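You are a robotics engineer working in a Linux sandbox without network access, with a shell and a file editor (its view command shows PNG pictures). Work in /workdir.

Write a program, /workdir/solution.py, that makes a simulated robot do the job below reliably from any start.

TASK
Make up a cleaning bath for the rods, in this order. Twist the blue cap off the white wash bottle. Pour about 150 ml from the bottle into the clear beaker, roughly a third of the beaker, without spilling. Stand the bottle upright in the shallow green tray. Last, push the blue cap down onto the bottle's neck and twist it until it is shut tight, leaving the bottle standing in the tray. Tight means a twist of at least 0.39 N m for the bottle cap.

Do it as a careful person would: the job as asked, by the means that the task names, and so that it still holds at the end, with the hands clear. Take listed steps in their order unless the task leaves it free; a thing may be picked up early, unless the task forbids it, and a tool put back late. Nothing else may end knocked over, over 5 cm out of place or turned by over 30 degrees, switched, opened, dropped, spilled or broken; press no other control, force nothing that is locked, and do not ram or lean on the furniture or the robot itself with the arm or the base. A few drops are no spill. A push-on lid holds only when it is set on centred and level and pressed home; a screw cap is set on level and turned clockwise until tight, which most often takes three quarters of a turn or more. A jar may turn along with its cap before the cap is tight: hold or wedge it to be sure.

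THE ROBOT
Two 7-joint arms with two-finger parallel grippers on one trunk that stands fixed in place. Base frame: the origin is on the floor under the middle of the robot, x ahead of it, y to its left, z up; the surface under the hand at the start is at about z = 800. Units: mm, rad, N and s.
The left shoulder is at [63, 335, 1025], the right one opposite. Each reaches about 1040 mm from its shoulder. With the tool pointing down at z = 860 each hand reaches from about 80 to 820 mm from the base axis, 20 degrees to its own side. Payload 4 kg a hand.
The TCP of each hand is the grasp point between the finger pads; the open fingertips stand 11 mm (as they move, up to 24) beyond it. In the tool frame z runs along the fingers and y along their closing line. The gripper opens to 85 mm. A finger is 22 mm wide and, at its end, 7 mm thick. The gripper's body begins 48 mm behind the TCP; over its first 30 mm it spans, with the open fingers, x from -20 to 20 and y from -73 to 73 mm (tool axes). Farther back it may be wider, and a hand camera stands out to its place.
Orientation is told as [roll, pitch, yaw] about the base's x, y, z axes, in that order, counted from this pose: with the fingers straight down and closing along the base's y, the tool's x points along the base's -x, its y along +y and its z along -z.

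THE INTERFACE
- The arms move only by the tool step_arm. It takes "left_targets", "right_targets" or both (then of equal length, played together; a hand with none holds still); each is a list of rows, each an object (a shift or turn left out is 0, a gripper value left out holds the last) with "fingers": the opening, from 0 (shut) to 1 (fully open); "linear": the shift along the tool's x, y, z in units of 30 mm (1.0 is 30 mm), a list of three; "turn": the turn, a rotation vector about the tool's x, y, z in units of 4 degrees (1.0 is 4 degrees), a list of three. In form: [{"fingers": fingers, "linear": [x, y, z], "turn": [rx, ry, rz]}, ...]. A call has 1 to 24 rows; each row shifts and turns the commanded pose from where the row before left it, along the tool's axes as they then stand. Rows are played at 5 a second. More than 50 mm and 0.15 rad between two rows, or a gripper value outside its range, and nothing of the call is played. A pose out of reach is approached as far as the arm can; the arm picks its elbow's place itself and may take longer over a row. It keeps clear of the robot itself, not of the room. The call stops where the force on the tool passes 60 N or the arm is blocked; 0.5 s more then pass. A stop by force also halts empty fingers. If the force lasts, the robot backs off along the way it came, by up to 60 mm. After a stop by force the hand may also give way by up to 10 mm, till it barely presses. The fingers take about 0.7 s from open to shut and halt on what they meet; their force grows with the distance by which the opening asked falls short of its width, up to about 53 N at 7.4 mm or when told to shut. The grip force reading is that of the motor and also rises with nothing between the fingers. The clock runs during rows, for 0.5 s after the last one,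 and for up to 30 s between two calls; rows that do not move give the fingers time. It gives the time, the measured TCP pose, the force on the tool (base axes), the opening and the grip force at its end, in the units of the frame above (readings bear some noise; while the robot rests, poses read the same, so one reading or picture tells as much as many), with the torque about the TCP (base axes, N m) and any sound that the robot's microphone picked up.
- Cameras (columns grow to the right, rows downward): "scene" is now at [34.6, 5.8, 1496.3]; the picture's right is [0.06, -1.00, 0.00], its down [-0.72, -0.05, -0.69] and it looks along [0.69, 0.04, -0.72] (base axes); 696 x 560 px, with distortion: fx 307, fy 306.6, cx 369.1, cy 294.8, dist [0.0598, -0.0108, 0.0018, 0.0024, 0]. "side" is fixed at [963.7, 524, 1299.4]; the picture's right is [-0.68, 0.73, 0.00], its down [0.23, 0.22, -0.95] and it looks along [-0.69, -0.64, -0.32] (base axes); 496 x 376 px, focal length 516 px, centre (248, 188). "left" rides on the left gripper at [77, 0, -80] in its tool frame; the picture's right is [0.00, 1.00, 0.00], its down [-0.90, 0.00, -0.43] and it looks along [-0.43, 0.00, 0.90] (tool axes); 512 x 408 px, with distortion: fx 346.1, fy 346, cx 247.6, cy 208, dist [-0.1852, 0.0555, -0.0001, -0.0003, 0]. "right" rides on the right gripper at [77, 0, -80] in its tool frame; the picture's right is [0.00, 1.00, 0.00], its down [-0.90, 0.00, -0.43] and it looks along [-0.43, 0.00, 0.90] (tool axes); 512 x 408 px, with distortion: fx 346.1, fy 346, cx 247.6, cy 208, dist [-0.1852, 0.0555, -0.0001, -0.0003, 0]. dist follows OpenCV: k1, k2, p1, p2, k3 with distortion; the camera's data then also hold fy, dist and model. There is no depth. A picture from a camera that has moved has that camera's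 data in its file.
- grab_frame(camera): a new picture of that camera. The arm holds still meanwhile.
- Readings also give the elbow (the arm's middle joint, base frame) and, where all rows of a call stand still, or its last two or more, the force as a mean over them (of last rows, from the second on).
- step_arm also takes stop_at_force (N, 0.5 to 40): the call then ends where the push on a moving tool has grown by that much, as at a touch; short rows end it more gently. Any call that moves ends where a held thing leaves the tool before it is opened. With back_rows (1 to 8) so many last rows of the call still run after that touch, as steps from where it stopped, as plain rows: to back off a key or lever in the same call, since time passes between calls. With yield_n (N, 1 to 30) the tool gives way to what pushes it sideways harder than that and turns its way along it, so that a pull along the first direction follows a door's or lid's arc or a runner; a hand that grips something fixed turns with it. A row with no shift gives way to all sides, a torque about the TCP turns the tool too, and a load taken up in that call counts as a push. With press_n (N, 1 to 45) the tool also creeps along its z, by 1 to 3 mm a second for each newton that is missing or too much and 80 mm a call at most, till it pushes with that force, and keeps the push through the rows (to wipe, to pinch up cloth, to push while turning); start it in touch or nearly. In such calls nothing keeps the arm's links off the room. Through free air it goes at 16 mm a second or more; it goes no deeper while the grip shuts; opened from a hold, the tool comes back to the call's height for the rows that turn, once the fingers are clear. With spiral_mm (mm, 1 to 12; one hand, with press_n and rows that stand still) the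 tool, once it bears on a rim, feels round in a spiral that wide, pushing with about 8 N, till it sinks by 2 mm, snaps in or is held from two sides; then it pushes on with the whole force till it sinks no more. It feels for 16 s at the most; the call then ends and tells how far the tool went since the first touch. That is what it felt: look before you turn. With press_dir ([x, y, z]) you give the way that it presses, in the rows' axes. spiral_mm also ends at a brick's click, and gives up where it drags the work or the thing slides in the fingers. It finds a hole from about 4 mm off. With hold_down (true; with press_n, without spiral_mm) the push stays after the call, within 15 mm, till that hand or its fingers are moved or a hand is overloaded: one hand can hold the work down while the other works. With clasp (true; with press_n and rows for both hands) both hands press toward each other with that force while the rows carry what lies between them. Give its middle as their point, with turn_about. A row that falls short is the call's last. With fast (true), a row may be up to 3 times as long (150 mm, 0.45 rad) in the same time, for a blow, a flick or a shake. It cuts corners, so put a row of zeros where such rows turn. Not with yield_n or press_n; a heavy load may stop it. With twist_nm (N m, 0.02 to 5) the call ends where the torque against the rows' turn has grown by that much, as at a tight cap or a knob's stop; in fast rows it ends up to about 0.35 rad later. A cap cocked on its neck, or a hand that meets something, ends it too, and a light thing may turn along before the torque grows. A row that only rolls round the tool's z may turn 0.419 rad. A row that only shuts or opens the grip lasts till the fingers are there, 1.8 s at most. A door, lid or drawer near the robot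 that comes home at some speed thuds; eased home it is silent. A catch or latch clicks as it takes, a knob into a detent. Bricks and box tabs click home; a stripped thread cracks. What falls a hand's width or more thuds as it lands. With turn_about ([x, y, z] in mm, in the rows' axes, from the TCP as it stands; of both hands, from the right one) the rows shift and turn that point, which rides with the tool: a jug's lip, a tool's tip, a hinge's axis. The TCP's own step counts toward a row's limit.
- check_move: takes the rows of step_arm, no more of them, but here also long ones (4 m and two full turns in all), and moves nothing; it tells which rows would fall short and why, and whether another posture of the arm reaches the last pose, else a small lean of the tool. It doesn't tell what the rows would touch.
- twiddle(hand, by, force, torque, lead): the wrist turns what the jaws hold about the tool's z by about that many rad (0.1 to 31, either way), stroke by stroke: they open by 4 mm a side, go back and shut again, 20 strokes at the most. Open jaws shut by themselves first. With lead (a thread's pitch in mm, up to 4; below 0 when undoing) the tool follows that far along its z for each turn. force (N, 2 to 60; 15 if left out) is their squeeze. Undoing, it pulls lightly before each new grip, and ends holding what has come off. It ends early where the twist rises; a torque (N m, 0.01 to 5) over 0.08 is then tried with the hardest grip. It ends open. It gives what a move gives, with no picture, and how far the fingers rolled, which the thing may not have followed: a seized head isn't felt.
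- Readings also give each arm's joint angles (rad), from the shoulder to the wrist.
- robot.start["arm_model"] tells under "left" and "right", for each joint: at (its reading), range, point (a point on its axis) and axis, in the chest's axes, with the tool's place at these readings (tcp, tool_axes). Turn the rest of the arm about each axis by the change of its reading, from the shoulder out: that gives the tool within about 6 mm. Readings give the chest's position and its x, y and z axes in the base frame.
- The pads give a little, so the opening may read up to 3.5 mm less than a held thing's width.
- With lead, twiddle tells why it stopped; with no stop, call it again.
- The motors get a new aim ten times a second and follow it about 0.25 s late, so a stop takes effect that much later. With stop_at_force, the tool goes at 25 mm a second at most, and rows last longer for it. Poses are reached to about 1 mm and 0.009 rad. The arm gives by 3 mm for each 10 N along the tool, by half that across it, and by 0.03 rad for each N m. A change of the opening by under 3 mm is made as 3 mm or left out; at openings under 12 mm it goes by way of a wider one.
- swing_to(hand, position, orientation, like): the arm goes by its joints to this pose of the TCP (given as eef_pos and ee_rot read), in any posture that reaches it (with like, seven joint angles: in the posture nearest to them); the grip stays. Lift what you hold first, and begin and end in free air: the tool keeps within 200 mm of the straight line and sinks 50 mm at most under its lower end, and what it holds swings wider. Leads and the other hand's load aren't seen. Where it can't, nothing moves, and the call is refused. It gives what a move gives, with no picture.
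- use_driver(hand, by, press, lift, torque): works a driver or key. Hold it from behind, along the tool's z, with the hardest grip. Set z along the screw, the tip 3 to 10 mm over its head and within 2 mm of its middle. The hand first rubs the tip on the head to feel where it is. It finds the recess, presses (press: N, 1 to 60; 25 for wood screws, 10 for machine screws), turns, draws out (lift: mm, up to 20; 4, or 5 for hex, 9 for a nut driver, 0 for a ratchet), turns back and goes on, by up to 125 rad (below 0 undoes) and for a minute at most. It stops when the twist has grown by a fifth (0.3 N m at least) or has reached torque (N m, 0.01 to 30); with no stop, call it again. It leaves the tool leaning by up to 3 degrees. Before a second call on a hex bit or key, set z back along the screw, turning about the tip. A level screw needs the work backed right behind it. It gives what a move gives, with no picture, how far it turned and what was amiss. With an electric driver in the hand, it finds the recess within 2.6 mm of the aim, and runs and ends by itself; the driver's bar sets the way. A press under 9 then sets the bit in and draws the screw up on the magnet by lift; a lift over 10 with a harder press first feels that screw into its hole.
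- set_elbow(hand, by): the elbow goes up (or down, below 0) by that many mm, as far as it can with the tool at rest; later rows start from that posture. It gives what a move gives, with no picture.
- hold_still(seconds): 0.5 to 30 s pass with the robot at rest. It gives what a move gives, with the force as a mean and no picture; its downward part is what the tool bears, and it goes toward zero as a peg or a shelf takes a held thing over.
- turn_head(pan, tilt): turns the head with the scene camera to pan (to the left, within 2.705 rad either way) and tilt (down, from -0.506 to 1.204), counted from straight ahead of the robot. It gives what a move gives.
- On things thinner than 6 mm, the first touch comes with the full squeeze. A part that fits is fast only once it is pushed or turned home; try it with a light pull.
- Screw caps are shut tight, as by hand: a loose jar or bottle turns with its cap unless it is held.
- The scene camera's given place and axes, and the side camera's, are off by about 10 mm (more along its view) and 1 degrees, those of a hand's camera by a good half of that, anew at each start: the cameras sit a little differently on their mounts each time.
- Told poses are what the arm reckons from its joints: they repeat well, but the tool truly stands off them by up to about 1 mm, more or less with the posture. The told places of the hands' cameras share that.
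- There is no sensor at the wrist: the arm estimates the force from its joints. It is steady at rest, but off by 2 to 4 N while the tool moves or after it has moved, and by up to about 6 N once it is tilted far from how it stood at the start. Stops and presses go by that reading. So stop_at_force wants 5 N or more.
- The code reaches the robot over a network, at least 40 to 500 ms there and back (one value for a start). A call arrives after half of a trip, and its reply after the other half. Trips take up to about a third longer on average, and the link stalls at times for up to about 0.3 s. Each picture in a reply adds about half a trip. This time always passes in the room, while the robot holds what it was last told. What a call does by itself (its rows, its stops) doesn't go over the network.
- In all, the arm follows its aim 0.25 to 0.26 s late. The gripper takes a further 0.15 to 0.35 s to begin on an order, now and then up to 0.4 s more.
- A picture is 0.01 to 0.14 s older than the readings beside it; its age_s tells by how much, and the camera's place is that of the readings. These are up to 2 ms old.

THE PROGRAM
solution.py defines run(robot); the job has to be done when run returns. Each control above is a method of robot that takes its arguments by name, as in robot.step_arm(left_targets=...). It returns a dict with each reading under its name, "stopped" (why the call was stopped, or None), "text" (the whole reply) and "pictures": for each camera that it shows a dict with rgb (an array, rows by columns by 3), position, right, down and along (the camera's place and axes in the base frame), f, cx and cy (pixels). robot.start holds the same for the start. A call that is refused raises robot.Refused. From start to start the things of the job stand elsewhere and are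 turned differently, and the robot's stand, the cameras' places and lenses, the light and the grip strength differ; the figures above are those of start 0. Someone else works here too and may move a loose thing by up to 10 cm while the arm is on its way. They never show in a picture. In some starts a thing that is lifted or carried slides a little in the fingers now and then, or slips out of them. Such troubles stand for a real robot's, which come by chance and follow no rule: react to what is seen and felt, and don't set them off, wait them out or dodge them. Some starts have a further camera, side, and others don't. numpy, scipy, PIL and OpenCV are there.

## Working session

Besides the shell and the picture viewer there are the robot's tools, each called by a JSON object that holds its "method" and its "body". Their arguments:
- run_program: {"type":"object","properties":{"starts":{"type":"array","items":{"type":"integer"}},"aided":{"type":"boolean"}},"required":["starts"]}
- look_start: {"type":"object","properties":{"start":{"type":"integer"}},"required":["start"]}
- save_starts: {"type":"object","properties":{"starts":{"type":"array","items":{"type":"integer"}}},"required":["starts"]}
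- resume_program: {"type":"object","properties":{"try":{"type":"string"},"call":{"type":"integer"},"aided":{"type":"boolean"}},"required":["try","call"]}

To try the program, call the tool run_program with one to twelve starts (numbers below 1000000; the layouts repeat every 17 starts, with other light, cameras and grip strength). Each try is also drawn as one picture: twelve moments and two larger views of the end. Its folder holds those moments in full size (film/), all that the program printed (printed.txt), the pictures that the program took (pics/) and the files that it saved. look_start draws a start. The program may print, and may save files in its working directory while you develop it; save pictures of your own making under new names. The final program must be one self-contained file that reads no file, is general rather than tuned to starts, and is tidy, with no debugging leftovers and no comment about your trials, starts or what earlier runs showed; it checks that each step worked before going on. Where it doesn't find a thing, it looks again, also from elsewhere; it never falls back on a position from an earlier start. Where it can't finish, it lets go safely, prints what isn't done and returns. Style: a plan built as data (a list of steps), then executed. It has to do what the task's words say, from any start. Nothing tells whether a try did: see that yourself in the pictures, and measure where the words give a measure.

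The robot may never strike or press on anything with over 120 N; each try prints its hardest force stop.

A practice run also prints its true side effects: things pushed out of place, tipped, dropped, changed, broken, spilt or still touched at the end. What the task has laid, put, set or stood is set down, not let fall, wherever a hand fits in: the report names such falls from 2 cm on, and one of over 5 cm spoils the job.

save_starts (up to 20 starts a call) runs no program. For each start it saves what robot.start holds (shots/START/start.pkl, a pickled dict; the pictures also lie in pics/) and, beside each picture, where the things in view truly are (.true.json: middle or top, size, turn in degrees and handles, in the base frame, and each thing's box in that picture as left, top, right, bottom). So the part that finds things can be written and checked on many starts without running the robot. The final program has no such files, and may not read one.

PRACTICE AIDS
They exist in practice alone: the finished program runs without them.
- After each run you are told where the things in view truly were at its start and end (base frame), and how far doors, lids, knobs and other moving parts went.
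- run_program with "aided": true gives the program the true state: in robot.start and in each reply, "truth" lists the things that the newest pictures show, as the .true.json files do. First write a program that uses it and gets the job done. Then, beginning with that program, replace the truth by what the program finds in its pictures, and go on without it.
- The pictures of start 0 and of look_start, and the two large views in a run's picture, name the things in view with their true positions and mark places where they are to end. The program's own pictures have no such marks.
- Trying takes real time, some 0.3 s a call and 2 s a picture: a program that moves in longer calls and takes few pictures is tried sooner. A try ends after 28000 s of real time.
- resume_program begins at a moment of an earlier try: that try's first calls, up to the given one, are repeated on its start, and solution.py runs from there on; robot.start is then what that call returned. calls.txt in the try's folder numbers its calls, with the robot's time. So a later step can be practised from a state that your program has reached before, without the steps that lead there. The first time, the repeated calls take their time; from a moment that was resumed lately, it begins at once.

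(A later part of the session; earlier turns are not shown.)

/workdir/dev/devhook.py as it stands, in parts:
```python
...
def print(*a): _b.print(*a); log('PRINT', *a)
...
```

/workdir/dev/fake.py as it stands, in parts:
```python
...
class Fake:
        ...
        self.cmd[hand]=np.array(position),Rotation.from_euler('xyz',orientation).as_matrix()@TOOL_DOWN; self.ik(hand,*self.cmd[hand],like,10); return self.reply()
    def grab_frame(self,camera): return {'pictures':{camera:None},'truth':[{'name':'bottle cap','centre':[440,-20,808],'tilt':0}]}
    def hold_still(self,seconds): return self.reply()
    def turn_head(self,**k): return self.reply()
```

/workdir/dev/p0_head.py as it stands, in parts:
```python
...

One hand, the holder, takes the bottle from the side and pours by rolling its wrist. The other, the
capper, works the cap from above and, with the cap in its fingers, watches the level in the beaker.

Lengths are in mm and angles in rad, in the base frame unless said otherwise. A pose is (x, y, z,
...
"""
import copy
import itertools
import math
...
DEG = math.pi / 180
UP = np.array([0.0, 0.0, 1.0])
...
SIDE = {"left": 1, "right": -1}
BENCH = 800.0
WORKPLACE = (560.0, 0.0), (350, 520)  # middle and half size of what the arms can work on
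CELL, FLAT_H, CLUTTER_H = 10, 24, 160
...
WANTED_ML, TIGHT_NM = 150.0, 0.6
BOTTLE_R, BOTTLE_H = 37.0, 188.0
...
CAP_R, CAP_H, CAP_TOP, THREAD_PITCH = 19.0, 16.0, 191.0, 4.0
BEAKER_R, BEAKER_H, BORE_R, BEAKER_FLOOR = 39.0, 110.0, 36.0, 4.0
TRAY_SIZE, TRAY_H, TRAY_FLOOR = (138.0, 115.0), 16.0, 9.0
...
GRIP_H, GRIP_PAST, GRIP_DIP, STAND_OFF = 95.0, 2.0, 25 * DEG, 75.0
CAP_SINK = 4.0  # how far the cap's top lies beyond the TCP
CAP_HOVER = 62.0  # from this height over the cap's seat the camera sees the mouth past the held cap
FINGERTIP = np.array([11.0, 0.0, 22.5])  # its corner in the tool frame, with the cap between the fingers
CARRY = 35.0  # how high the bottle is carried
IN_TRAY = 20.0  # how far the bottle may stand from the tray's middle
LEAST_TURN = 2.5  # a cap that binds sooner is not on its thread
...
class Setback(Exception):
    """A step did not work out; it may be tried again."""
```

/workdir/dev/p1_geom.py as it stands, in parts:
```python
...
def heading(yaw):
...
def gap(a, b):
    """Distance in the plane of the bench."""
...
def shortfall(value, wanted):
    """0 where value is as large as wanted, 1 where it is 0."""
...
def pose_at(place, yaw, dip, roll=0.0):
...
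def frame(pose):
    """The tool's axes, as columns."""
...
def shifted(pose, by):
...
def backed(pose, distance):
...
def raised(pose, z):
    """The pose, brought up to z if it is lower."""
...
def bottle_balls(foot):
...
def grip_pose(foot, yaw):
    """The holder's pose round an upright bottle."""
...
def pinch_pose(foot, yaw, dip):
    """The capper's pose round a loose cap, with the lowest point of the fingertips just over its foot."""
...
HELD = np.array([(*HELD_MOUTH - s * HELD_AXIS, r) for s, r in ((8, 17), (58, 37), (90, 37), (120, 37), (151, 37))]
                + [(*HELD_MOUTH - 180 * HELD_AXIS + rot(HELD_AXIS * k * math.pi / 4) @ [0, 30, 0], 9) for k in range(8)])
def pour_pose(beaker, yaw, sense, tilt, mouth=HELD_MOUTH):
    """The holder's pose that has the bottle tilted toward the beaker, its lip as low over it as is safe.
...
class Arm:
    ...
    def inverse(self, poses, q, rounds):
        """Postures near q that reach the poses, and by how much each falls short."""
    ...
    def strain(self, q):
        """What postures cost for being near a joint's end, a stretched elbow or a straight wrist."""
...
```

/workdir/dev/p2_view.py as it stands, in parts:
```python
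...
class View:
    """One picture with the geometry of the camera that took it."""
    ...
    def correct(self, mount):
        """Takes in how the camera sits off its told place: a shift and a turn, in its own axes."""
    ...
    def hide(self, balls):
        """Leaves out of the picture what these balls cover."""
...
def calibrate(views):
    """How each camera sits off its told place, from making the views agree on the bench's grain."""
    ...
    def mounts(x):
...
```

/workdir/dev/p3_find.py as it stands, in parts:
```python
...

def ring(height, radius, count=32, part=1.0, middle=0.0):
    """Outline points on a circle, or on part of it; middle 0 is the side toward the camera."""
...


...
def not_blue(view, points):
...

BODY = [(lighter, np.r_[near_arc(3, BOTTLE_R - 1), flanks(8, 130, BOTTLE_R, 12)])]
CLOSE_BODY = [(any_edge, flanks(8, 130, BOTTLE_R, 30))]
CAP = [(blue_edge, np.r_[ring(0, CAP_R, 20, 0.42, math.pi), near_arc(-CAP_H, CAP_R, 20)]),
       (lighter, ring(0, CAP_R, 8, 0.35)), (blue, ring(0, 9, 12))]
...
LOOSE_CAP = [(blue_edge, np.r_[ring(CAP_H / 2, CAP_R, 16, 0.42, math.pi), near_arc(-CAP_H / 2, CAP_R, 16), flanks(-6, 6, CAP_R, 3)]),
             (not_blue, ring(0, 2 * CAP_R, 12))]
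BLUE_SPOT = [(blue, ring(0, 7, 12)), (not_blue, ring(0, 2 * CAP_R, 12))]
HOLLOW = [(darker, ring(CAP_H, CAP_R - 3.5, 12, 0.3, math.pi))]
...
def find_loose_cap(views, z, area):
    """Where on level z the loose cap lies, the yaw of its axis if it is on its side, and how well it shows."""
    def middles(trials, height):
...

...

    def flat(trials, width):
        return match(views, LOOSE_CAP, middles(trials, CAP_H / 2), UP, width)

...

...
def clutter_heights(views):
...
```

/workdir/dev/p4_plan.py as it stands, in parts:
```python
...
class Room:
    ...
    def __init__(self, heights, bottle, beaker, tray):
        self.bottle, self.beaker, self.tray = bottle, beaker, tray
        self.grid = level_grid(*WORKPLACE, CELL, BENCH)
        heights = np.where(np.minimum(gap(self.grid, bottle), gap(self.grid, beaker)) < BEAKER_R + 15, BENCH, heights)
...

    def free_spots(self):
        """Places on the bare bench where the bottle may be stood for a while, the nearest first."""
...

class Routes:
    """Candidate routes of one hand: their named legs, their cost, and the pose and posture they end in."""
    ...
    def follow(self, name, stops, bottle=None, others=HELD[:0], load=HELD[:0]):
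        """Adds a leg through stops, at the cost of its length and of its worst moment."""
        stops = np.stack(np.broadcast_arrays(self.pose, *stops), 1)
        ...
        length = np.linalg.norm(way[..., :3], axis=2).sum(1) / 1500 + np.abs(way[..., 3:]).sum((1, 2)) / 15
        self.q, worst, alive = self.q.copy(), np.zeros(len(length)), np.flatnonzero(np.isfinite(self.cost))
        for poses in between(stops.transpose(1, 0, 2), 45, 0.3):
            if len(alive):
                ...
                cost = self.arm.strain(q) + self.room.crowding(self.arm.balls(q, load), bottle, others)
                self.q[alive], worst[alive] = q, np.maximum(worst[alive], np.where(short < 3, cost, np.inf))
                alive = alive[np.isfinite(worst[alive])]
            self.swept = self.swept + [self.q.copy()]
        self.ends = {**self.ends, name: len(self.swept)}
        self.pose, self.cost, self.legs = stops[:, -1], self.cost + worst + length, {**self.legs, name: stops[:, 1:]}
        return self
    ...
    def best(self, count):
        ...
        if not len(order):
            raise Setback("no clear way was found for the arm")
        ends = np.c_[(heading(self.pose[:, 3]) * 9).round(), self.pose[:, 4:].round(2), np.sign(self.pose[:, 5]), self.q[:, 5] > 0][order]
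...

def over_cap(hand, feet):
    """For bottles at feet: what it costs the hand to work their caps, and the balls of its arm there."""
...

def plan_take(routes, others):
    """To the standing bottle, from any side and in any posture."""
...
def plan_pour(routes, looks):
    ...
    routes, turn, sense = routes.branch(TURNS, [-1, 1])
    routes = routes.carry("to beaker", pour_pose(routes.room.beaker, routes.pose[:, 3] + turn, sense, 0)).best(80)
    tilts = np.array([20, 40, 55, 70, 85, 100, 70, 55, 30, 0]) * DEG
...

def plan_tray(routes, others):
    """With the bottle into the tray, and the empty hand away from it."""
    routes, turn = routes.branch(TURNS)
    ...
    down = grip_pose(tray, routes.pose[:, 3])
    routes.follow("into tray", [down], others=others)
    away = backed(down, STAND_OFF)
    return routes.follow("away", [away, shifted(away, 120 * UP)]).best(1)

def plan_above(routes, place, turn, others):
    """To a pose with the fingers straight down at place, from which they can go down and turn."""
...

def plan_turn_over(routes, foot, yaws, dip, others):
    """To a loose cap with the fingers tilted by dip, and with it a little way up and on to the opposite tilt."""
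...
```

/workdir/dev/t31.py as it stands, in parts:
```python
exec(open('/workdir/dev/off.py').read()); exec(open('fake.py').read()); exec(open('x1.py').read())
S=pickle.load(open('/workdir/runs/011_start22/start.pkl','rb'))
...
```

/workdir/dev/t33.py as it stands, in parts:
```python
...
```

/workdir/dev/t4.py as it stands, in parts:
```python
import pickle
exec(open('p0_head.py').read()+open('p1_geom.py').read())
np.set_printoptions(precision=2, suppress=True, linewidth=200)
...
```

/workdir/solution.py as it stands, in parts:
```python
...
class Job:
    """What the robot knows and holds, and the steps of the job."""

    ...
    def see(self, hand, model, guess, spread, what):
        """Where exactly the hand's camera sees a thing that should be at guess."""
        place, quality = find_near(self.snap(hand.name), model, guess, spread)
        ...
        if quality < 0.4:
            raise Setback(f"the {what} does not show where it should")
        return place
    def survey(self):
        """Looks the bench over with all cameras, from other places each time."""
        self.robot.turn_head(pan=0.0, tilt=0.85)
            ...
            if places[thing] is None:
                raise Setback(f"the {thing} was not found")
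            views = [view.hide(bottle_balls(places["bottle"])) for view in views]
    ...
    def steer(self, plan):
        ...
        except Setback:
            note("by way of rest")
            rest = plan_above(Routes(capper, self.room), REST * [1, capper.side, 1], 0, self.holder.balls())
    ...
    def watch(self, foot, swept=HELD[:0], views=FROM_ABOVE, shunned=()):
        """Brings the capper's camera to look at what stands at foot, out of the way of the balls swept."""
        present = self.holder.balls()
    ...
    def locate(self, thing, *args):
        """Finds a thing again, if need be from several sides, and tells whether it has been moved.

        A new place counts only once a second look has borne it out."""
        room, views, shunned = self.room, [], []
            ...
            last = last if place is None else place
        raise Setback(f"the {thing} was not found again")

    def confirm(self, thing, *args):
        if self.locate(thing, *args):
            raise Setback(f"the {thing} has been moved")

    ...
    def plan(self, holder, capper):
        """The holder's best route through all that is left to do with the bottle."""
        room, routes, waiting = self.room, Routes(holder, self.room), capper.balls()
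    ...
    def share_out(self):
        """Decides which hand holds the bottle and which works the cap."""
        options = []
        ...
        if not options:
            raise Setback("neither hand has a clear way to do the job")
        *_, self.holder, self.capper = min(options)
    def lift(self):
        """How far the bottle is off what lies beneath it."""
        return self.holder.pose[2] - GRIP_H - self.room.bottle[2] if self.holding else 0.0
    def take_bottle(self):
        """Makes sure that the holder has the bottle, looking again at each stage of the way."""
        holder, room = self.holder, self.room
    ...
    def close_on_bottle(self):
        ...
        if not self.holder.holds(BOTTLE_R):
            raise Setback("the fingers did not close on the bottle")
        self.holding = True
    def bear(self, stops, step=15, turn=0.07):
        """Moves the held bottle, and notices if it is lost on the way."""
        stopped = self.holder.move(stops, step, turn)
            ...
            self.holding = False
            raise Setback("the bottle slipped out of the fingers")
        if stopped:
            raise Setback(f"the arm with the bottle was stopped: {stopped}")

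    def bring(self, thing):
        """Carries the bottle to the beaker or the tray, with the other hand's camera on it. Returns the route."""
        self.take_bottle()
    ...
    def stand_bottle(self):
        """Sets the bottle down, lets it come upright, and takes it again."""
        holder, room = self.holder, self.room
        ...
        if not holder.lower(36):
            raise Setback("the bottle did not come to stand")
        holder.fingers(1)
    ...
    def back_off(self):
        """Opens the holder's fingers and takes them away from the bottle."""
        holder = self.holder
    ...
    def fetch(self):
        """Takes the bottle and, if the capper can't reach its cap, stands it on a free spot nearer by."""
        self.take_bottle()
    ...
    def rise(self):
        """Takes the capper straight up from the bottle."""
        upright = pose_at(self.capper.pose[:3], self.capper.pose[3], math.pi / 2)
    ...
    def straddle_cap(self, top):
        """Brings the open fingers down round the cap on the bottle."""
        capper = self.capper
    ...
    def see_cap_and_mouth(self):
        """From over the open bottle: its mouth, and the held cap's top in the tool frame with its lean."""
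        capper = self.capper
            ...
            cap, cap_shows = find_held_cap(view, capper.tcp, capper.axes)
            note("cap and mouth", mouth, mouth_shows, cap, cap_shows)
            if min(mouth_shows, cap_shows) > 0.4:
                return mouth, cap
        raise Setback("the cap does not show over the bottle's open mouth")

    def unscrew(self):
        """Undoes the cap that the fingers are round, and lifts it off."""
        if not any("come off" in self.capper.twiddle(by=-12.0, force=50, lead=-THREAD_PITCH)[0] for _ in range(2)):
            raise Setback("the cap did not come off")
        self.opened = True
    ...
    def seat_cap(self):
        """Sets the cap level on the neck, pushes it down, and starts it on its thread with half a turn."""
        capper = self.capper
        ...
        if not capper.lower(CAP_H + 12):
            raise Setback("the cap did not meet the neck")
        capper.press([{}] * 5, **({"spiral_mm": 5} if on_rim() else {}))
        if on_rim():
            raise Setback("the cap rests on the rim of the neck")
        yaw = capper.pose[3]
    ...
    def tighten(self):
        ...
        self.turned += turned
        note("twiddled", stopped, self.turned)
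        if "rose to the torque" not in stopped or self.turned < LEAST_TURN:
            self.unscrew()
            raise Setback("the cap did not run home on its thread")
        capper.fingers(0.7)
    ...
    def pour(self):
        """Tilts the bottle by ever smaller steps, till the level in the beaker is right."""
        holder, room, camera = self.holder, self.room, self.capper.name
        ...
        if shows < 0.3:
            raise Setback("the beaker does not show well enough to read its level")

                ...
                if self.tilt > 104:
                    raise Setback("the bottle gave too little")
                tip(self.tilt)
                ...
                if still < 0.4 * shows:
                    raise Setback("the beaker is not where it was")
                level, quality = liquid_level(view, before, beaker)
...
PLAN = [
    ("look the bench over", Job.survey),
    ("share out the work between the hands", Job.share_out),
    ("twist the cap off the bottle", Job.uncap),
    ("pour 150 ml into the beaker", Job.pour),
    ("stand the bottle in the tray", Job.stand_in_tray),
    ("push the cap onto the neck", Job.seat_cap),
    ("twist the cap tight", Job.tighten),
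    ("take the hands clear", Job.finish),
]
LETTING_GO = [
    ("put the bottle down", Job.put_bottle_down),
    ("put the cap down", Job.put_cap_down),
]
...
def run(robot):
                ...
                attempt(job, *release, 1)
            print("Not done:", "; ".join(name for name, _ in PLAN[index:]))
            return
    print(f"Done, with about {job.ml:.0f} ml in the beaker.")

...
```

```bash
cd /workdir/dev; python3 - <<'E'
def sub(f,a,b,n=1):
    s=open(f).read(); assert s.count(a)>=1,(f,a); open(f,'w').write(s.replace(a,b) if n==0 else s.replace(a,b,n))
f='p0_head.py'
sub(f,'''    """A step did not work out; it may be tried again."""
''','''    """A step did not work out; it may be tried again."""


class NoWay(Setback):
    """No clear route was found for an arm."""
''')
sub(f,'''One hand, the holder, takes the bottle from the side and pours by rolling its wrist. The other, the
capper, works the cap from above and, with the cap in its fingers, watches the level in the beaker.
''','''One hand, the holder, takes the bottle from the side and pours by rolling its wrist. The other, the
capper, works the cap from above, lays it aside for the pour, and watches the level in the beaker.
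''')
sub(f,'''CARRY = 35.0''','''PINCH_H = 24.5  # the TCP's height for taking the cap off the bench
CARRY = 35.0''')
f='p4_plan.py'
sub(f,'''        self.bottle, self.beaker, self.tray = bottle, beaker, tray
''','''        self.bottle, self.beaker, self.tray, self.cap = bottle, beaker, tray, None
''')
s=open(f).read(); i=s.index('    def free_spots(self):'); j=s.index('class Routes:')
s=s[:i]+'''    def beneath(self, place):
        """The point of the bench or of the tray's floor that lies under place."""
        return np.r_[place[:2], self.tray[2] if gap(place, self.tray) < TRAY_SIZE[1] / 2 else BENCH]

    def free_spots(self, radius):
        """Places on the bare bench where a thing may be put for a while, those nearest the bottle first."""
        roomy = CELL * ndimage.distance_transform_edt(np.pad(self.bare, 1))[1:-1, 1:-1] > radius + 25
        for thing in (self.beaker, self.tray, self.cap):
            roomy &= thing is None or gap(self.grid, thing) > radius + 105
        spots = self.grid[::3, ::3][(roomy & (self.grid[..., 0] > 360))[::3, ::3]]
        return spots[np.argsort(gap(spots, self.bottle))]


'''+s[j:]
i=s.index('def over_cap('); j=s.index('def plan_take(')
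s=s[:i]+'''def over_cap(hand, tops):
    """For caps with these tops: what it costs the hand to work them from above, and the balls of its arm there."""
    cost, q = np.zeros(len(tops)), np.repeat(ELBOW_UP, len(tops), 0)
    for height in (CAP_HOVER, 0):
        q, short = hand.arm.inverse(pose_at(tops + UP * height, hand.side * math.pi / 2, math.pi / 2), q, 15)
        cost = np.maximum(cost, np.where(short < 2, hand.arm.strain(q), np.inf))
    return cost, hand.arm.balls(q)[:, 11:]


'''+s[j:]
i=s.index('def plan_above('); j=s.index('def plan_turn_over(')
s=s[:i]+'''def plan_above(routes, places, turns, others):
    """To a pose with the fingers straight down over one of places, from which they can go down there and turn."""
    routes, place, yaw = routes.branch(places, routes.side * YAWS)
    routes = routes.fly("reach", pose_at(place + CAP_HOVER * UP, yaw, math.pi / 2), CRUISES, others).best(20)
    bottle = routes.room.bottle if gap(places[0], routes.room.bottle) > BOTTLE_R else None
    return routes.follow("work", [routes.pose + [0, 0, -CAP_HOVER, turn, 0, 0] for turn in turns], bottle, others).best(1)


'''+s[j:]
open(f,'w').write(s)
sub(f,'raise Setback("no clear way','raise NoWay("no clear way')
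sub(f,'''        """Adds a leg through stops, at the cost of its length and of its worst moment."""''','''        """Adds a leg through stops, at the cost of its length, its worst moment and its last."""''')
sub(f,'''        self.q, worst, alive = self.q.copy(), np.zeros(len(length)), np.flatnonzero(np.isfinite(self.cost))
''','''        self.q, alive = self.q.copy(), np.flatnonzero(np.isfinite(self.cost))
        worst, last = np.zeros((2, len(length)))
''')
sub(f,'''                self.q[alive], worst[alive] = q, np.maximum(worst[alive], np.where(short < 3, cost, np.inf))
                alive = alive[np.isfinite(worst[alive])]
''','''                self.q[alive], last[alive] = q, np.where(short < 3, cost, np.inf)
                worst, alive = np.maximum(worst, last), alive[np.isfinite(last[alive])]
''')
sub(f,'''self.cost + worst + length, {**''','''self.cost + length + worst + last / 2, {**''')
E
cat > p6_job.py <<'E'


# ---------------------------------------------------------------- the job

SURVEY = np.array([(427, 167, 1163, -66, 68, -75), (403, 158, 1119, -93, 45, -177),
                   (580, 286, 1114, -52, 53, -156), (456, 328, 1110, 190, 98, 0)]) * [1, 1, 1, DEG, DEG, DEG]
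REST = np.array([420.0, 330.0, 1110.0])  # like the survey's poses, for the left hand
NEARBY = (150, 150)  # half size of the area searched for a thing that may have been moved


class Job:
    """What the robot knows and holds, and the steps of the job."""

    def __init__(self, robot):
        self.robot = robot
        self.hands = [Hand(robot, name) for name in SIDE]
        self.holder = self.capper = self.room = self.mouth = None
        self.mounts = {camera: np.zeros(6) for camera in (*SIDE, "scene")}
        self.done, self.surveys = set(), 0
        self.holding = self.opened = False
        self.ml, self.tilt, self.turned = 0.0, 55.0, 0.0
        self.cap_bias = np.zeros(4)

    # Looking.

    def snap(self, camera):
        return View(camera, self.robot.grab_frame(camera=camera)["pictures"][camera]).correct(self.mounts[camera])

    def snap_past_arms(self, camera):
        return self.snap(camera).hide(np.concatenate([hand.balls() for hand in self.hands]))

    def find(self, thing, views, near=None):
        """Where the bottle, the beaker, the tray or the loose cap shows in views, or None."""
        area, level = (WORKPLACE, BENCH) if near is None else ((near, NEARBY), near[2])
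        if thing == "tray":
            place, quality = find_tray(views, area)
        elif thing == "beaker":
            place, quality = find_standing(views, BEAKER, level, area, 5)
        elif thing == "bottle":
            place, quality = find_standing(views, UNCAPPED if self.opened else CAPPED, level, area, 7)
        else:
            place, _, quality = find_loose_cap(views, level, WORKPLACE)
        note("find", thing, place, quality)
        return place if quality > SHOWS else None

    def see(self, hand, model, guess, spread, what):
        """Where exactly the hand's camera sees a thing that should be at guess."""
        place, quality = find_near(self.snap(hand.name), model, guess, spread)
        note("see", what, place, quality)
        if quality < SHOWS:
            raise Setback(f"the {what} does not show where it should")
        return place

    def survey(self):
        """Looks the bench over with all cameras, from other places each time."""
        self.robot.turn_head(pan=0.0, tilt=0.85)
        views, aside = [], self.surveys * np.array([-15, 20 * (-1) ** self.surveys, 15])
        self.surveys += 1
        for pose in shifted(SURVEY, np.tile(aside, (len(SURVEY), 1))):
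            for hand in self.hands:
                hand.swing(pose * [1, hand.side, 1, hand.side, 1, hand.side])
            views += [self.snap_past_arms(hand.name) for hand in self.hands]
        views.append(self.snap_past_arms("scene"))
        self.mounts = calibrate(views)
        views = [view.correct(self.mounts[view.camera]) for view in views]
        places = {}
        for thing in ("bottle", "beaker", "tray"):
            places[thing] = self.find(thing, views)
            if places[thing] is None:
                raise Setback(f"the {thing} was not found")
            views = [view.hide(bottle_balls(places["bottle"])) for view in views]
        self.room = Room(clutter_heights(views), **places)

    def steer(self, plan):
        """Takes the capper along the route that plan makes, if need be by way of its own side. Returns the route."""
        try:
            route = plan(Routes(self.capper, self.room))
        except NoWay:
            note("by way of rest")
            self.park_capper()
            route = plan(Routes(self.capper, self.room))
        note("steer", route.pose[0], route.cost)
        self.capper.go(route.legs["reach"][0])
        return route

    def park_capper(self):
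        route = plan_above(Routes(self.capper, self.room), [REST * [1, self.capper.side, 1]], [0], self.holder.balls())
        self.capper.go(route.legs["reach"][0])

    def watch(self, foot, swept=HELD[:0], views=FROM_ABOVE, shunned=()):
        """Brings the capper's camera to look at what stands at foot, out of the way of the balls swept."""
        present = self.holder.balls()

        def plan(routes):
            looks = plan_looks(routes, foot, views, present)
            looks.cost += hindrance(looks, foot, np.r_[present, swept], swept if views is FROM_ASIDE else present)
            for yaw in shunned:
                looks.cost += 4 * (np.cos(looks.pose[:, 3] - yaw) > 0.9)
            return looks.best(1)

        self.steer(plan)

    def locate(self, thing, *args):
        """Finds a thing again, if need be from several sides, and tells whether it has been moved.

        A new place counts only once a second look has borne it out."""
        room, views, shunned = self.room, [], []
        old = last = getattr(room, thing)
        for _ in range(5):
            self.watch(last, *args, shunned=shunned)
            shunned.append(self.capper.pose[3])
            views = views[:-1] + [self.snap_past_arms(camera) for camera in (self.capper.name, "scene")]
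            if thing != "bottle":
                views = [view.hide(bottle_balls(room.bottle + self.lift() * UP)) for view in views]
            place = self.find(thing, views, old)
            if place is not None and gap(place, last) < 10:
                setattr(room, thing, place if thing == "tray" else room.beneath(place))
                return gap(place, old) > 10
            last = last if place is None else place
        raise Setback(f"the {thing} was not found again")

    def confirm(self, thing, *args):
        if self.locate(thing, *args):
            raise Setback(f"the {thing} has been moved")

    # The bottle.

    def plan(self, holder, capper):
        """The holder's best route through all that is left to do with the bottle."""
        room, routes, waiting = self.room, Routes(holder, self.room), capper.balls()
        tops = [room.tray + CAP_TOP * UP] + ([] if room.cap is None else [room.cap + PINCH_H * UP])
        reaches, capping = over_cap(capper, np.array(tops))
        if not self.holding:
            routes = plan_take(routes, waiting)
        if Job.uncap not in self.done and over_cap(capper, room.bottle[None] + CAP_TOP * UP)[0][0] > 0.3:
            spots = room.free_spots(BOTTLE_R)
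            routes = plan_shift(routes, spots[over_cap(capper, spots + CAP_TOP * UP)[0] < 0.05][:12:2], waiting)
        if Job.pour not in self.done:
            routes = plan_pour(routes, plan_looks(Routes(capper, room), room.beaker, FROM_ASIDE, HELD[:0]))
        routes = plan_tray(routes, capping[0], capping[1:].reshape(-1, 4))
        routes.cost += reaches[0] + ("shift" in routes.legs)
        note("plan", holder.name, routes.cost, {k: (v[0, -1, :4] / [1, 1, 1, DEG]).round().astype(int).tolist() for k, v in routes.legs.items() if k in ("grip", "shift", "to beaker", "to tray")})
        return routes

    def share_out(self):
        """Decides which hand holds the bottle and which works the cap."""
        options = []
        for holder, capper in (self.hands, self.hands[::-1]):
            with contextlib.suppress(NoWay):
                options.append((self.plan(holder, capper).cost[0], holder.name, holder, capper))
        if not options:
            self.done.discard(Job.survey)
            raise Setback("neither hand has a clear way to do the job")
        *_, self.holder, self.capper = min(options)

    def lift(self):
        """How far the bottle is off what lies beneath it."""
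        return self.holder.pose[2] - GRIP_H - self.room.bottle[2] if self.holding else 0.0

    def take_bottle(self):
        """Makes sure that the holder has the bottle, looking again at each stage of the way."""
        holder, room = self.holder, self.room
        if self.holding:
            return
        route = self.plan(holder, self.capper)
        holder.swing(route.legs["swing"][0, 0], route.swept[0])
        self.confirm("bottle", route.balls(until="grip"))
        holder.go(route.legs["reach"][0])
        self.confirm("bottle", route.balls(after="reach", until="grip"))
        for distance in (STAND_OFF / 2, 0):
            room.bottle = self.see(holder, CLOSE_BODY, room.bottle, 4, "bottle")
            aligned = backed(grip_pose(room.bottle, holder.pose[3]), distance)
            holder.go([backed(aligned, STAND_OFF / 2), aligned], 12)
        self.close_on_bottle()

    def close_on_bottle(self):
        self.holder.fingers(0)
        if not self.holder.holds(BOTTLE_R):
            raise Setback("the fingers did not close on the bottle")
        self.holding = True

    def bear(self, stops, step=15, turn=0.07):
        """Moves the held bottle, and notices if it is lost on the way."""
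        holder = self.holder
        stopped = holder.move(stops, step, turn)
        self.room.bottle = self.room.beneath(holder.pose[:3] - GRIP_PAST * heading(holder.pose[3]))
        if not holder.holds(BOTTLE_R):
            self.holding = False
            raise Setback("the bottle slipped out of the fingers")
        if stopped:
            raise Setback(f"the arm with the bottle was stopped: {stopped}")

    def bear_along(self, route, leg):
        self.bear([*route.legs[leg + " up"][0], *route.legs[leg][0]])

    def bring(self, thing):
        """Carries the bottle to the beaker or the tray, with the other hand's camera on it. Returns the route."""
        self.take_bottle()
        route = self.plan(self.holder, self.capper)
        self.confirm(thing, route.balls(HELD, until="to " + thing))
        self.bear_along(route, "to " + thing)
        return route

    def stand_bottle(self):
        """Sets the bottle down, lets it come upright, and takes it again."""
        holder, room = self.holder, self.room
        self.bear([shifted(holder.pose, UP * (20 - self.lift()))])
        if not holder.lower(36):
            raise Setback("the bottle did not come to stand")
        holder.fingers(1)
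        self.holding = False
        room.bottle = self.see(holder, CLOSE_BODY, room.bottle, 4, "bottle")
        holder.go([grip_pose(room.bottle, holder.pose[3])], 8)
        self.close_on_bottle()

    def stand_aside(self, spots):
        """Stands the held bottle on one of spots."""
        self.park_capper()
        self.done.discard(Job.stand_in_tray)
        self.bear_along(plan_shift(Routes(self.holder, self.room), spots[:24:3], self.capper.balls()), "shift")
        self.stand_bottle()

    def back_off(self):
        """Opens the holder's fingers and takes them away from the bottle."""
        holder = self.holder
        self.holding = False
        holder.fingers(1)
        if holder.pose[2] < SWING_Z - 5:
            ahead = (self.room.bottle - holder.pose[:3]) @ heading(holder.pose[3])
            away = backed(holder.pose, np.clip(STAND_OFF - ahead, 0, STAND_OFF))
            self.watch(self.room.bottle, holder.sweep([away, raised(away, SWING_Z)]))
            holder.go([away], 12)
            holder.go([raised(away, SWING_Z)], 25)

    def fetch(self):
        """Takes the bottle and, if the capper can't reach its cap, stands it on a free spot nearer by."""
        self.take_bottle()
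        route = self.plan(self.holder, self.capper)
        if "shift" in route.legs:
            self.steer_clear(route.balls(HELD, until="stand"))
            self.bear_along(route, "shift")
        if self.lift() > 10:
            self.stand_bottle()

    def steer_clear(self, swept):
        self.watch(self.room.bottle, swept)

    def stand_in_tray(self):
        self.bring("tray")
        self.confirm("tray")
        self.stand_bottle()
        self.confirm("tray")

    # The cap on the bottle.

    def hover(self, places, turns=(0, -0.5, 0.5)):
        """Brings the capper's fingers over one of places, with room for its wrist to turn there."""
        self.steer(lambda routes: plan_above(routes, places, turns, self.holder.balls()[13:]))

    def cap_seat(self):
        return self.room.bottle + CAP_TOP * UP

    def rise(self):
        """Takes the capper straight up from the bottle."""
        upright = pose_at(self.capper.pose[:3], self.capper.pose[3], math.pi / 2)
        self.capper.go([raised(upright, self.cap_seat()[2] + CAP_HOVER)], 12)

    def straddle_cap(self, top):
        """Brings the open fingers down round the cap on the bottle."""
        capper = self.capper
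        capper.fingers(0.7)
        self.hover([top])
        for height in (25, CAP_SINK):
            top = self.see(capper, CAP, top, 4, "cap")
            capper.settle(pose_at(top + height * UP, capper.pose[3], math.pi / 2))

    def see_cap_and_mouth(self):
        """From over the open bottle: its mouth, and the held cap's top in the tool frame with its lean."""
        capper = self.capper
        for turn in (0, 0.4, -0.8):
            capper.go([capper.pose + [0, 0, 0, turn, 0, 0]])
            view = self.snap(capper.name)
            mouth, mouth_shows = find_near(view, MOUTH, self.room.bottle + BOTTLE_H * UP, 4)
            cap, cap_shows = find_held_cap(view, capper.tcp, capper.axes)
            note("cap and mouth", mouth, mouth_shows, cap, cap_shows)
            if min(mouth_shows, cap_shows) > SHOWS:
                return mouth, cap
        raise Setback("the cap does not show over the bottle's open mouth")

    def unscrew(self):
        """Undoes the cap that the fingers are round, and lifts it off."""
        if not any("come off" in self.capper.twiddle(by=-12.0, force=50, lead=-THREAD_PITCH)[0] for _ in range(2)):
            raise Setback("the cap did not come off")
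        self.opened, self.room.cap = True, None
        self.done.discard(Job.seat_cap)
        self.rise()

    def uncap(self):
        capper = self.capper
        if not self.opened:
            self.fetch()
            self.straddle_cap(self.cap_seat())
            self.unscrew()
        if capper.holds(CAP_R):
            mouth, cap = self.see_cap_and_mouth()
            # The cap hangs level and right over the mouth: what the camera makes of it otherwise is the camera's error.
            self.cap_bias = cap - [(mouth - capper.tcp) @ capper.axes[:, 0], cap[1], CAP_SINK, 0]

    def seat_cap(self):
        """Sets the cap level on the neck, pushes it down, and starts it on its thread with half a turn."""
        capper = self.capper
        self.take_bottle()
        try:
            self.take_cap()
        except NoWay:
            self.make_room()
            raise
        self.hover([self.cap_seat()], (0, -math.pi - 0.5, 0.5))
        mouth, cap = self.see_cap_and_mouth()
        *top, lean = cap - self.cap_bias

        def on_rim():
            note("height", (capper.tcp + capper.axes @ top - mouth)[2])
            return (capper.tcp + capper.axes @ top - mouth)[2] > CAP_H - 5

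        pose = pose_at(mouth + (CAP_H + 10) * UP, capper.pose[3], math.pi / 2 + lean)
        capper.settle(shifted(pose, -frame(pose) @ top))
        if not capper.lower(CAP_H + 12) or not capper.holds(CAP_R):
            raise Setback("the cap did not meet the neck")
        capper.press([{}] * 5, **({"spiral_mm": 5} if on_rim() else {}))
        if on_rim():
            raise Setback("the cap rests on the rim of the neck")
        yaw = capper.pose[3]
        stopped = capper.press([{"turn": [0, 0, 3]}] * 15, twist_nm=TIGHT_NM, turn_about=top)
        self.opened, self.mouth, self.turned = False, mouth, yaw - capper.pose[3]
        note("turned", np.array(top), lean, stopped, self.turned, on_rim())
        capper.fingers(0.7)
        self.rise()

    def tighten(self):
        """Turns the cap on to the torque. One that binds early sits askew, and is taken off to be set anew."""
        capper, top = self.capper, self.mouth + (CAP_TOP - BOTTLE_H) * UP
        self.take_bottle()
        self.straddle_cap(top + UP)
        stopped, turned = capper.twiddle(by=10.0, force=30, torque=TIGHT_NM, lead=THREAD_PITCH)
        self.turned += turned
        note("twiddled", stopped, self.turned)
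        if "rose to the torque" not in stopped or self.turned < LEAST_TURN:
            self.unscrew()
            raise Setback("the cap did not run home on its thread")
        capper.fingers(0.7)
        self.rise()
        self.see(capper, CAP, top, 4, "cap")

    # The loose cap.

    def lay_cap(self, swept):
        """Lays the held cap on a free spot near the bottle and the tray, clear of the balls swept."""
        capper, room = self.capper, self.room
        spots = room.free_spots(CAP_R)
        spots = spots[gap(spots, room.bottle) > 125] + PINCH_H * UP
        cost, balls = over_cap(capper, spots)
        cost += 4 * shortfall((clearance(balls[..., :3], swept) - balls[..., 3]).min(1), 50)
        self.hover(spots[np.argsort(cost + (gap(spots, capper.pose) + gap(spots, room.tray)) / 250)[:12:2]], [0])
        capper.go([shifted(capper.pose, (15 - CAP_HOVER) * UP)], 15)
        if not capper.lower(25) or not capper.holds(CAP_R):
            raise Setback("the cap did not come to lie on the bench")
        capper.fingers(0.7)
        room.cap = room.beneath(capper.tcp)
        capper.go([shifted(capper.pose, CAP_HOVER * UP)], 15)

    def put_cap_aside(self):
        """Gets the cap out of the way, unless it has come to lie so."""
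        room = self.room
        if room.cap is None or gap(room.cap, room.tray) < 110 or Job.pour in self.done:
            self.take_cap()
            self.lay_cap(self.plan(self.holder, self.capper).balls(after="to tray"))

    def take_cap(self):
        """Makes sure that the capper has the cap, and first turns it top up if it lies otherwise."""
        capper, room, turned_along = self.capper, self.room, None
        for _ in range(5):
            if capper.holds(CAP_R):
                room.cap = None
                return
            capper.fingers(0.7)
            self.locate("cap")
            self.hover([room.cap + PINCH_H * UP], [0])
            view = self.snap(capper.name)
            foot, axis, quality = find_loose_cap([view], room.cap[2], (room.cap, (12, 12)))
            hollow = match([view], HOLLOW, foot[None], UP, 2)[0] > 0.5
            note("loose cap", foot, axis, quality, hollow)
            if quality < SHOWS:
                raise Setback("the cap does not show where it should")
            if axis is not None:
                yaws = axis + math.pi * np.arange(-3, 4)
                turned_along = self.turn_over(foot, yaws if turned_along is None else yaws[np.cos(yaws - turned_along) > 0], 70 * DEG)
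            elif hollow:
                turned_along = self.turn_over(foot, capper.side * YAWS, 50 * DEG)
            else:
                capper.go([pinch_pose(foot + 18 * UP, capper.pose[3], math.pi / 2)], 15)
                capper.lower(18)
                self.close_on_cap()
        raise Setback("the cap could not be turned top up")

    def close_on_cap(self):
        self.capper.fingers(0)
        if not self.capper.holds(CAP_R):
            raise Setback("the fingers did not close on the cap")

    def turn_over(self, foot, yaws, dip):
        """Gives the loose cap a quarter turn. Returns the yaw along which it was turned."""
        capper = self.capper
        legs = self.steer(lambda routes: plan_turn_over(routes, foot, yaws, dip, self.holder.balls())).legs
        capper.go(legs["grip"][0], 10)
        self.close_on_cap()
        capper.go(legs["turn"][0], 10, 0.08)
        capper.lower(30)
        capper.fingers(0.7)
        capper.go(legs["away"][0], 15)
        return capper.pose[3]

    def seek_cap(self):
        """Looks for the cap after it has left the fingers: on the bottle's neck, else on the bench."""
        capper, room, lost_at = self.capper, self.room, self.capper.tcp
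        capper.fingers(0.7)
        self.hover([self.cap_seat()])
        top, quality = find_near(self.snap(capper.name), CAP, self.cap_seat() + 2 * UP, 4)
        note("on the neck", quality)
        if quality > 0.55:
            self.straddle_cap(top)
            self.unscrew()
        else:
            room.cap = room.beneath(lost_at)
            self.locate("cap")

    def make_room(self):
        """Takes the bottle and the holder well away from the loose cap, which is then to be laid in a better place."""
        holder, spots = self.holder, self.room.free_spots(BOTTLE_R)
        self.stand_aside(spots[gap(spots, self.room.cap) > 220])
        self.back_off()
        self.park_capper()
        holder.swing(pose_at(REST * [1, holder.side, 1], holder.side * math.pi / 2, math.pi / 2))
        self.done.discard(Job.put_cap_aside)

    # The pour.

    def pour(self):
        """Tilts the bottle by ever smaller steps, till the level in the beaker is right."""
        holder, room, camera = self.holder, self.room, self.capper.name
        route = self.bring("beaker")
        self.confirm("beaker", route.balls(HELD, after="to beaker", until="pour"), FROM_ASIDE)
        place, yaw, sense = room.beaker, holder.pose[3], np.sign(route.legs["pour"][0, 0, 5])
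        before = self.snap(camera)
        beaker, shows = find_near(before, BEAKER, place, 4)
        note("beaker", beaker, shows)
        if shows < 0.3:
            raise Setback("the beaker does not show well enough to read its level")

        def tip(*tilts):
            self.bear([pour_pose(place, yaw, sense, tilt * DEG) for tilt in tilts], 10, 0.06)

        self.tilt -= 5
        tip(0, 20, 40, 50)
        try:
            while self.ml < WANTED_ML - 5:
                self.tilt += np.clip((WANTED_ML - self.ml) / 35, 0.3, 3.0)
                if self.tilt > 104:
                    raise Setback("the bottle gave too little")
                tip(self.tilt)
                self.robot.hold_still(seconds=1.5)
                view = self.snap(camera)
                still = match([view], BEAKER, beaker[None], UP, 0)[0]
                if still < 0.4 * shows:
                    raise Setback("the beaker is not where it was")
                level, quality = liquid_level(view, before, beaker)
                if quality > 0.3:
                    self.ml = math.pi * BORE_R ** 2 * (level - BEAKER_FLOOR) / 1000
                note("pour", self.tilt, level, quality, self.ml, still)
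        finally:
            if self.holding:
                tip(55, 40, 20, 0)
        level, quality = liquid_level(self.snap(camera), before, beaker)
        note("poured", level, quality, math.pi * BORE_R ** 2 * (level - BEAKER_FLOOR) / 1000)

    # The end, and setbacks.

    def finish(self):
        self.back_off()
        self.locate("bottle")
        self.locate("tray")
        note("end", self.room.bottle, self.room.tray)
        if gap(self.room.bottle, self.room.tray) > IN_TRAY:
            self.done.discard(Job.stand_in_tray)
            raise Setback("the bottle no longer stands in the tray")

    def recover(self):
        """After a setback: frees the hands, and finds again what they have lost."""
        capper, room = self.capper, self.room
        if not self.holder:
            return
        if gap(capper.pose, room.bottle) < BOTTLE_R:
            if not self.opened:
                capper.fingers(0.7)
            self.rise()
        if room.cap is not None:
            capper.fingers(0.7)
        capper.go([raised(capper.pose, BENCH + PINCH_H + CAP_HOVER)], 15)
        if not self.holding:
            self.back_off()
            self.locate("bottle")
        if self.opened and room.cap is None and not capper.holds(CAP_R):
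            self.seek_cap()

    def put_cap_down(self):
        if self.opened and self.capper.holds(CAP_R):
            self.lay_cap(self.holder.balls())

    def put_bottle_down(self):
        if self.lift() > 10:
            self.stand_aside(self.room.free_spots(BOTTLE_R))
        self.back_off()


PLAN = [
    ("look the bench over", Job.survey),
    ("share out the work between the hands", Job.share_out),
    ("twist the cap off the bottle", Job.uncap),
    ("lay the cap aside", Job.put_cap_aside),
    ("pour 150 ml into the beaker", Job.pour),
    ("stand the bottle in the tray", Job.stand_in_tray),
    ("push the cap onto the neck", Job.seat_cap),
    ("twist the cap tight", Job.tighten),
    ("take the hands clear", Job.finish),
]
LETTING_GO = [
    ("put the cap down", Job.put_cap_down),
    ("put the bottle down", Job.put_bottle_down),
]
TRIES = 6


def attempt(job, name, *steps):
    """Runs steps, and tells whether they worked."""
    try:
        for step in steps:
            step(job)
    except (Setback, job.robot.Refused) as setback:
        print(f"Setback in '{name}': {setback}")
        return False
    return True


def run(robot):
    """Takes the first step of the plan that is not done, till none is left; a setback may undo earlier steps."""
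    job, setbacks, worked = Job(robot), collections.Counter(), True
    while undone := [(name, step) for name, step in PLAN if step not in job.done]:
        name, step = undone[0]
        if setbacks[name] == TRIES:
            for release in LETTING_GO if job.holder else []:
                attempt(job, *release)
            print("Not done:", "; ".join(name for name, _ in undone))
            return
        worked = attempt(job, name, step) if worked else attempt(job, name, Job.recover, step)
        if worked:
            job.done.add(step)
        else:
            setbacks[name] += 1
    print(f"Done, with about {job.ml:.0f} ml in the beaker.")
E
python3 - <<'E'
def sub(f,a,b,n=1):
    s=open(f).read(); assert s.count(a)>=1,(f,a); open(f,'w').write(s.replace(a,b) if n==0 else s.replace(a,b,n))
import os; os.chdir('/workdir/dev')
sub('p0_head.py','import copy\n','import collections\nimport contextlib\nimport copy\n')
sub('p3_find.py','''def ring(height''','''SHOWS = 0.4  # the quality from which a thing counts as seen


def ring(height''')
sub('p3_find.py','''        return match(views, LOOSE_CAP, middles(trials, CAP_H / 2), UP, width)''','''        return match(views, LOOSE_CAP, middles(trials, CAP_H / 2), UP, width)''')
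sub('p3_find.py','''             (not_blue, ring(0, 2 * CAP_R, 12))]
BLUE''','''             (no_more_blue, ring(0, 2 * CAP_R, 8))]
BLUE''')
sub('p3_find.py','''BODY = [(lighter''','''def no_more_blue(view, points):
    return not_blue(view, points) - 1


BODY = [(lighter''')
sub('p4_plan.py','''def plan_tray(routes, others):
    """With the bottle into the tray, and the empty hand away from it."""''','''def plan_tray(routes, capping, fetching):
    """With the bottle into the tray and the empty hand away, clear of the capper's balls there and, if it can, at the cap."""''')
sub('p4_plan.py','''    routes.follow("into tray", [down], others=others)
''','''    routes.follow("into tray", [down], others=capping)
    routes.cost += np.minimum(routes.room.crowding(routes.arm.balls(routes.q), None, fetching), 5)
''')
sub('p6_job.py','''            self.steer_clear(route.balls(HELD, until="stand"))
''','''            self.watch(self.room.bottle, route.balls(HELD, until="stand"))
''')
sub('p6_job.py','''    def steer_clear(self, swept):
        self.watch(self.room.bottle, swept)

''','')
E
python3 t34.py
```

```text
0 | [-0.8  1.8] None q0.73 h-0.22 | [-1.4  1.1] None q0.71 h-0.37 | [-0.2  1.7] None q0.72 h-0.12 | [0.4 0.4] None q0.77 h-0.72 | [0.4 0.5] None q0.78 h-0.82 1.1
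90 | [0.9 0.4] 156 q0.58 | [0.7 0.9] 155 q0.61 | [ 0.4 -0.3] 157 q0.60 | [-0.4  0.3] 164 q0.63 | [ 5.7 -0.3] None q0.72 h-0.77 1.1
180 | [0.8 0.5] None q0.76 h1.00 | [0.6 1.4] None q0.75 h1.00 | [ 0.5 -0.3] None q0.77 h1.00 | [-1.8  0.1] None q0.73 h0.95 | [-1.5  0.3] None q0.76 h0.97 0.9
90 | [0.9 0.5] 158 q0.56 | [0.6 1.2] 156 q0.60 | [0.6 0. ] 158 q0.58 | [0.3 0.6] 163 q0.62 | [ 6.  -0.1] None q0.70 h-0.79 1.2
0 | [0.8 0.6] None q0.74 h-0.08 | [0.8 1.2] None q0.73 h-0.11 | [ 0.7 -0. ] None q0.76 h-0.12 | [0.5 0.6] None q0.78 h-0.72 | [ 0.3 -0.1] None q0.79 h-0.87 1.1
009_start18 [677. 388.] 0.32 [851.  34.] 0.28 [ 845. -486.] 0.36 [807. 413.] 0.27
009_start20 [674. 392.] 0.34 [677. 391.] 0.23 [ 850. -501.] 0.35 [808. 413.] 0.26
009_start21 [620. 401.] 0.31 [623. 395.] 0.23 [637. 398.] 0.23 [632. -84.] 0.00
009_start24 [675. 345.] 0.36 [400. 497.] 0.39 [400. 497.] 0.39 [320. 499.] 0.30
009_start25 [629. 314.] 0.22 [639. 309.] 0.18 [771. 331.] 0.15 [618. 449.] 0.43
009_start27 [766. 281.] 0.34 [ 806. -491.] 0.25 [637. 397.] 0.21 [757. 410.] 0.26
009_start28 [691. 262.] 0.17 [668. 394.] 0.25 [672. 404.] 0.25 [809. 415.] 0.27
009_start32 [319. 498.] 0.31 [398. 495.] 0.37 [319. 498.] 0.31 [552.  28.] 0.00
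```

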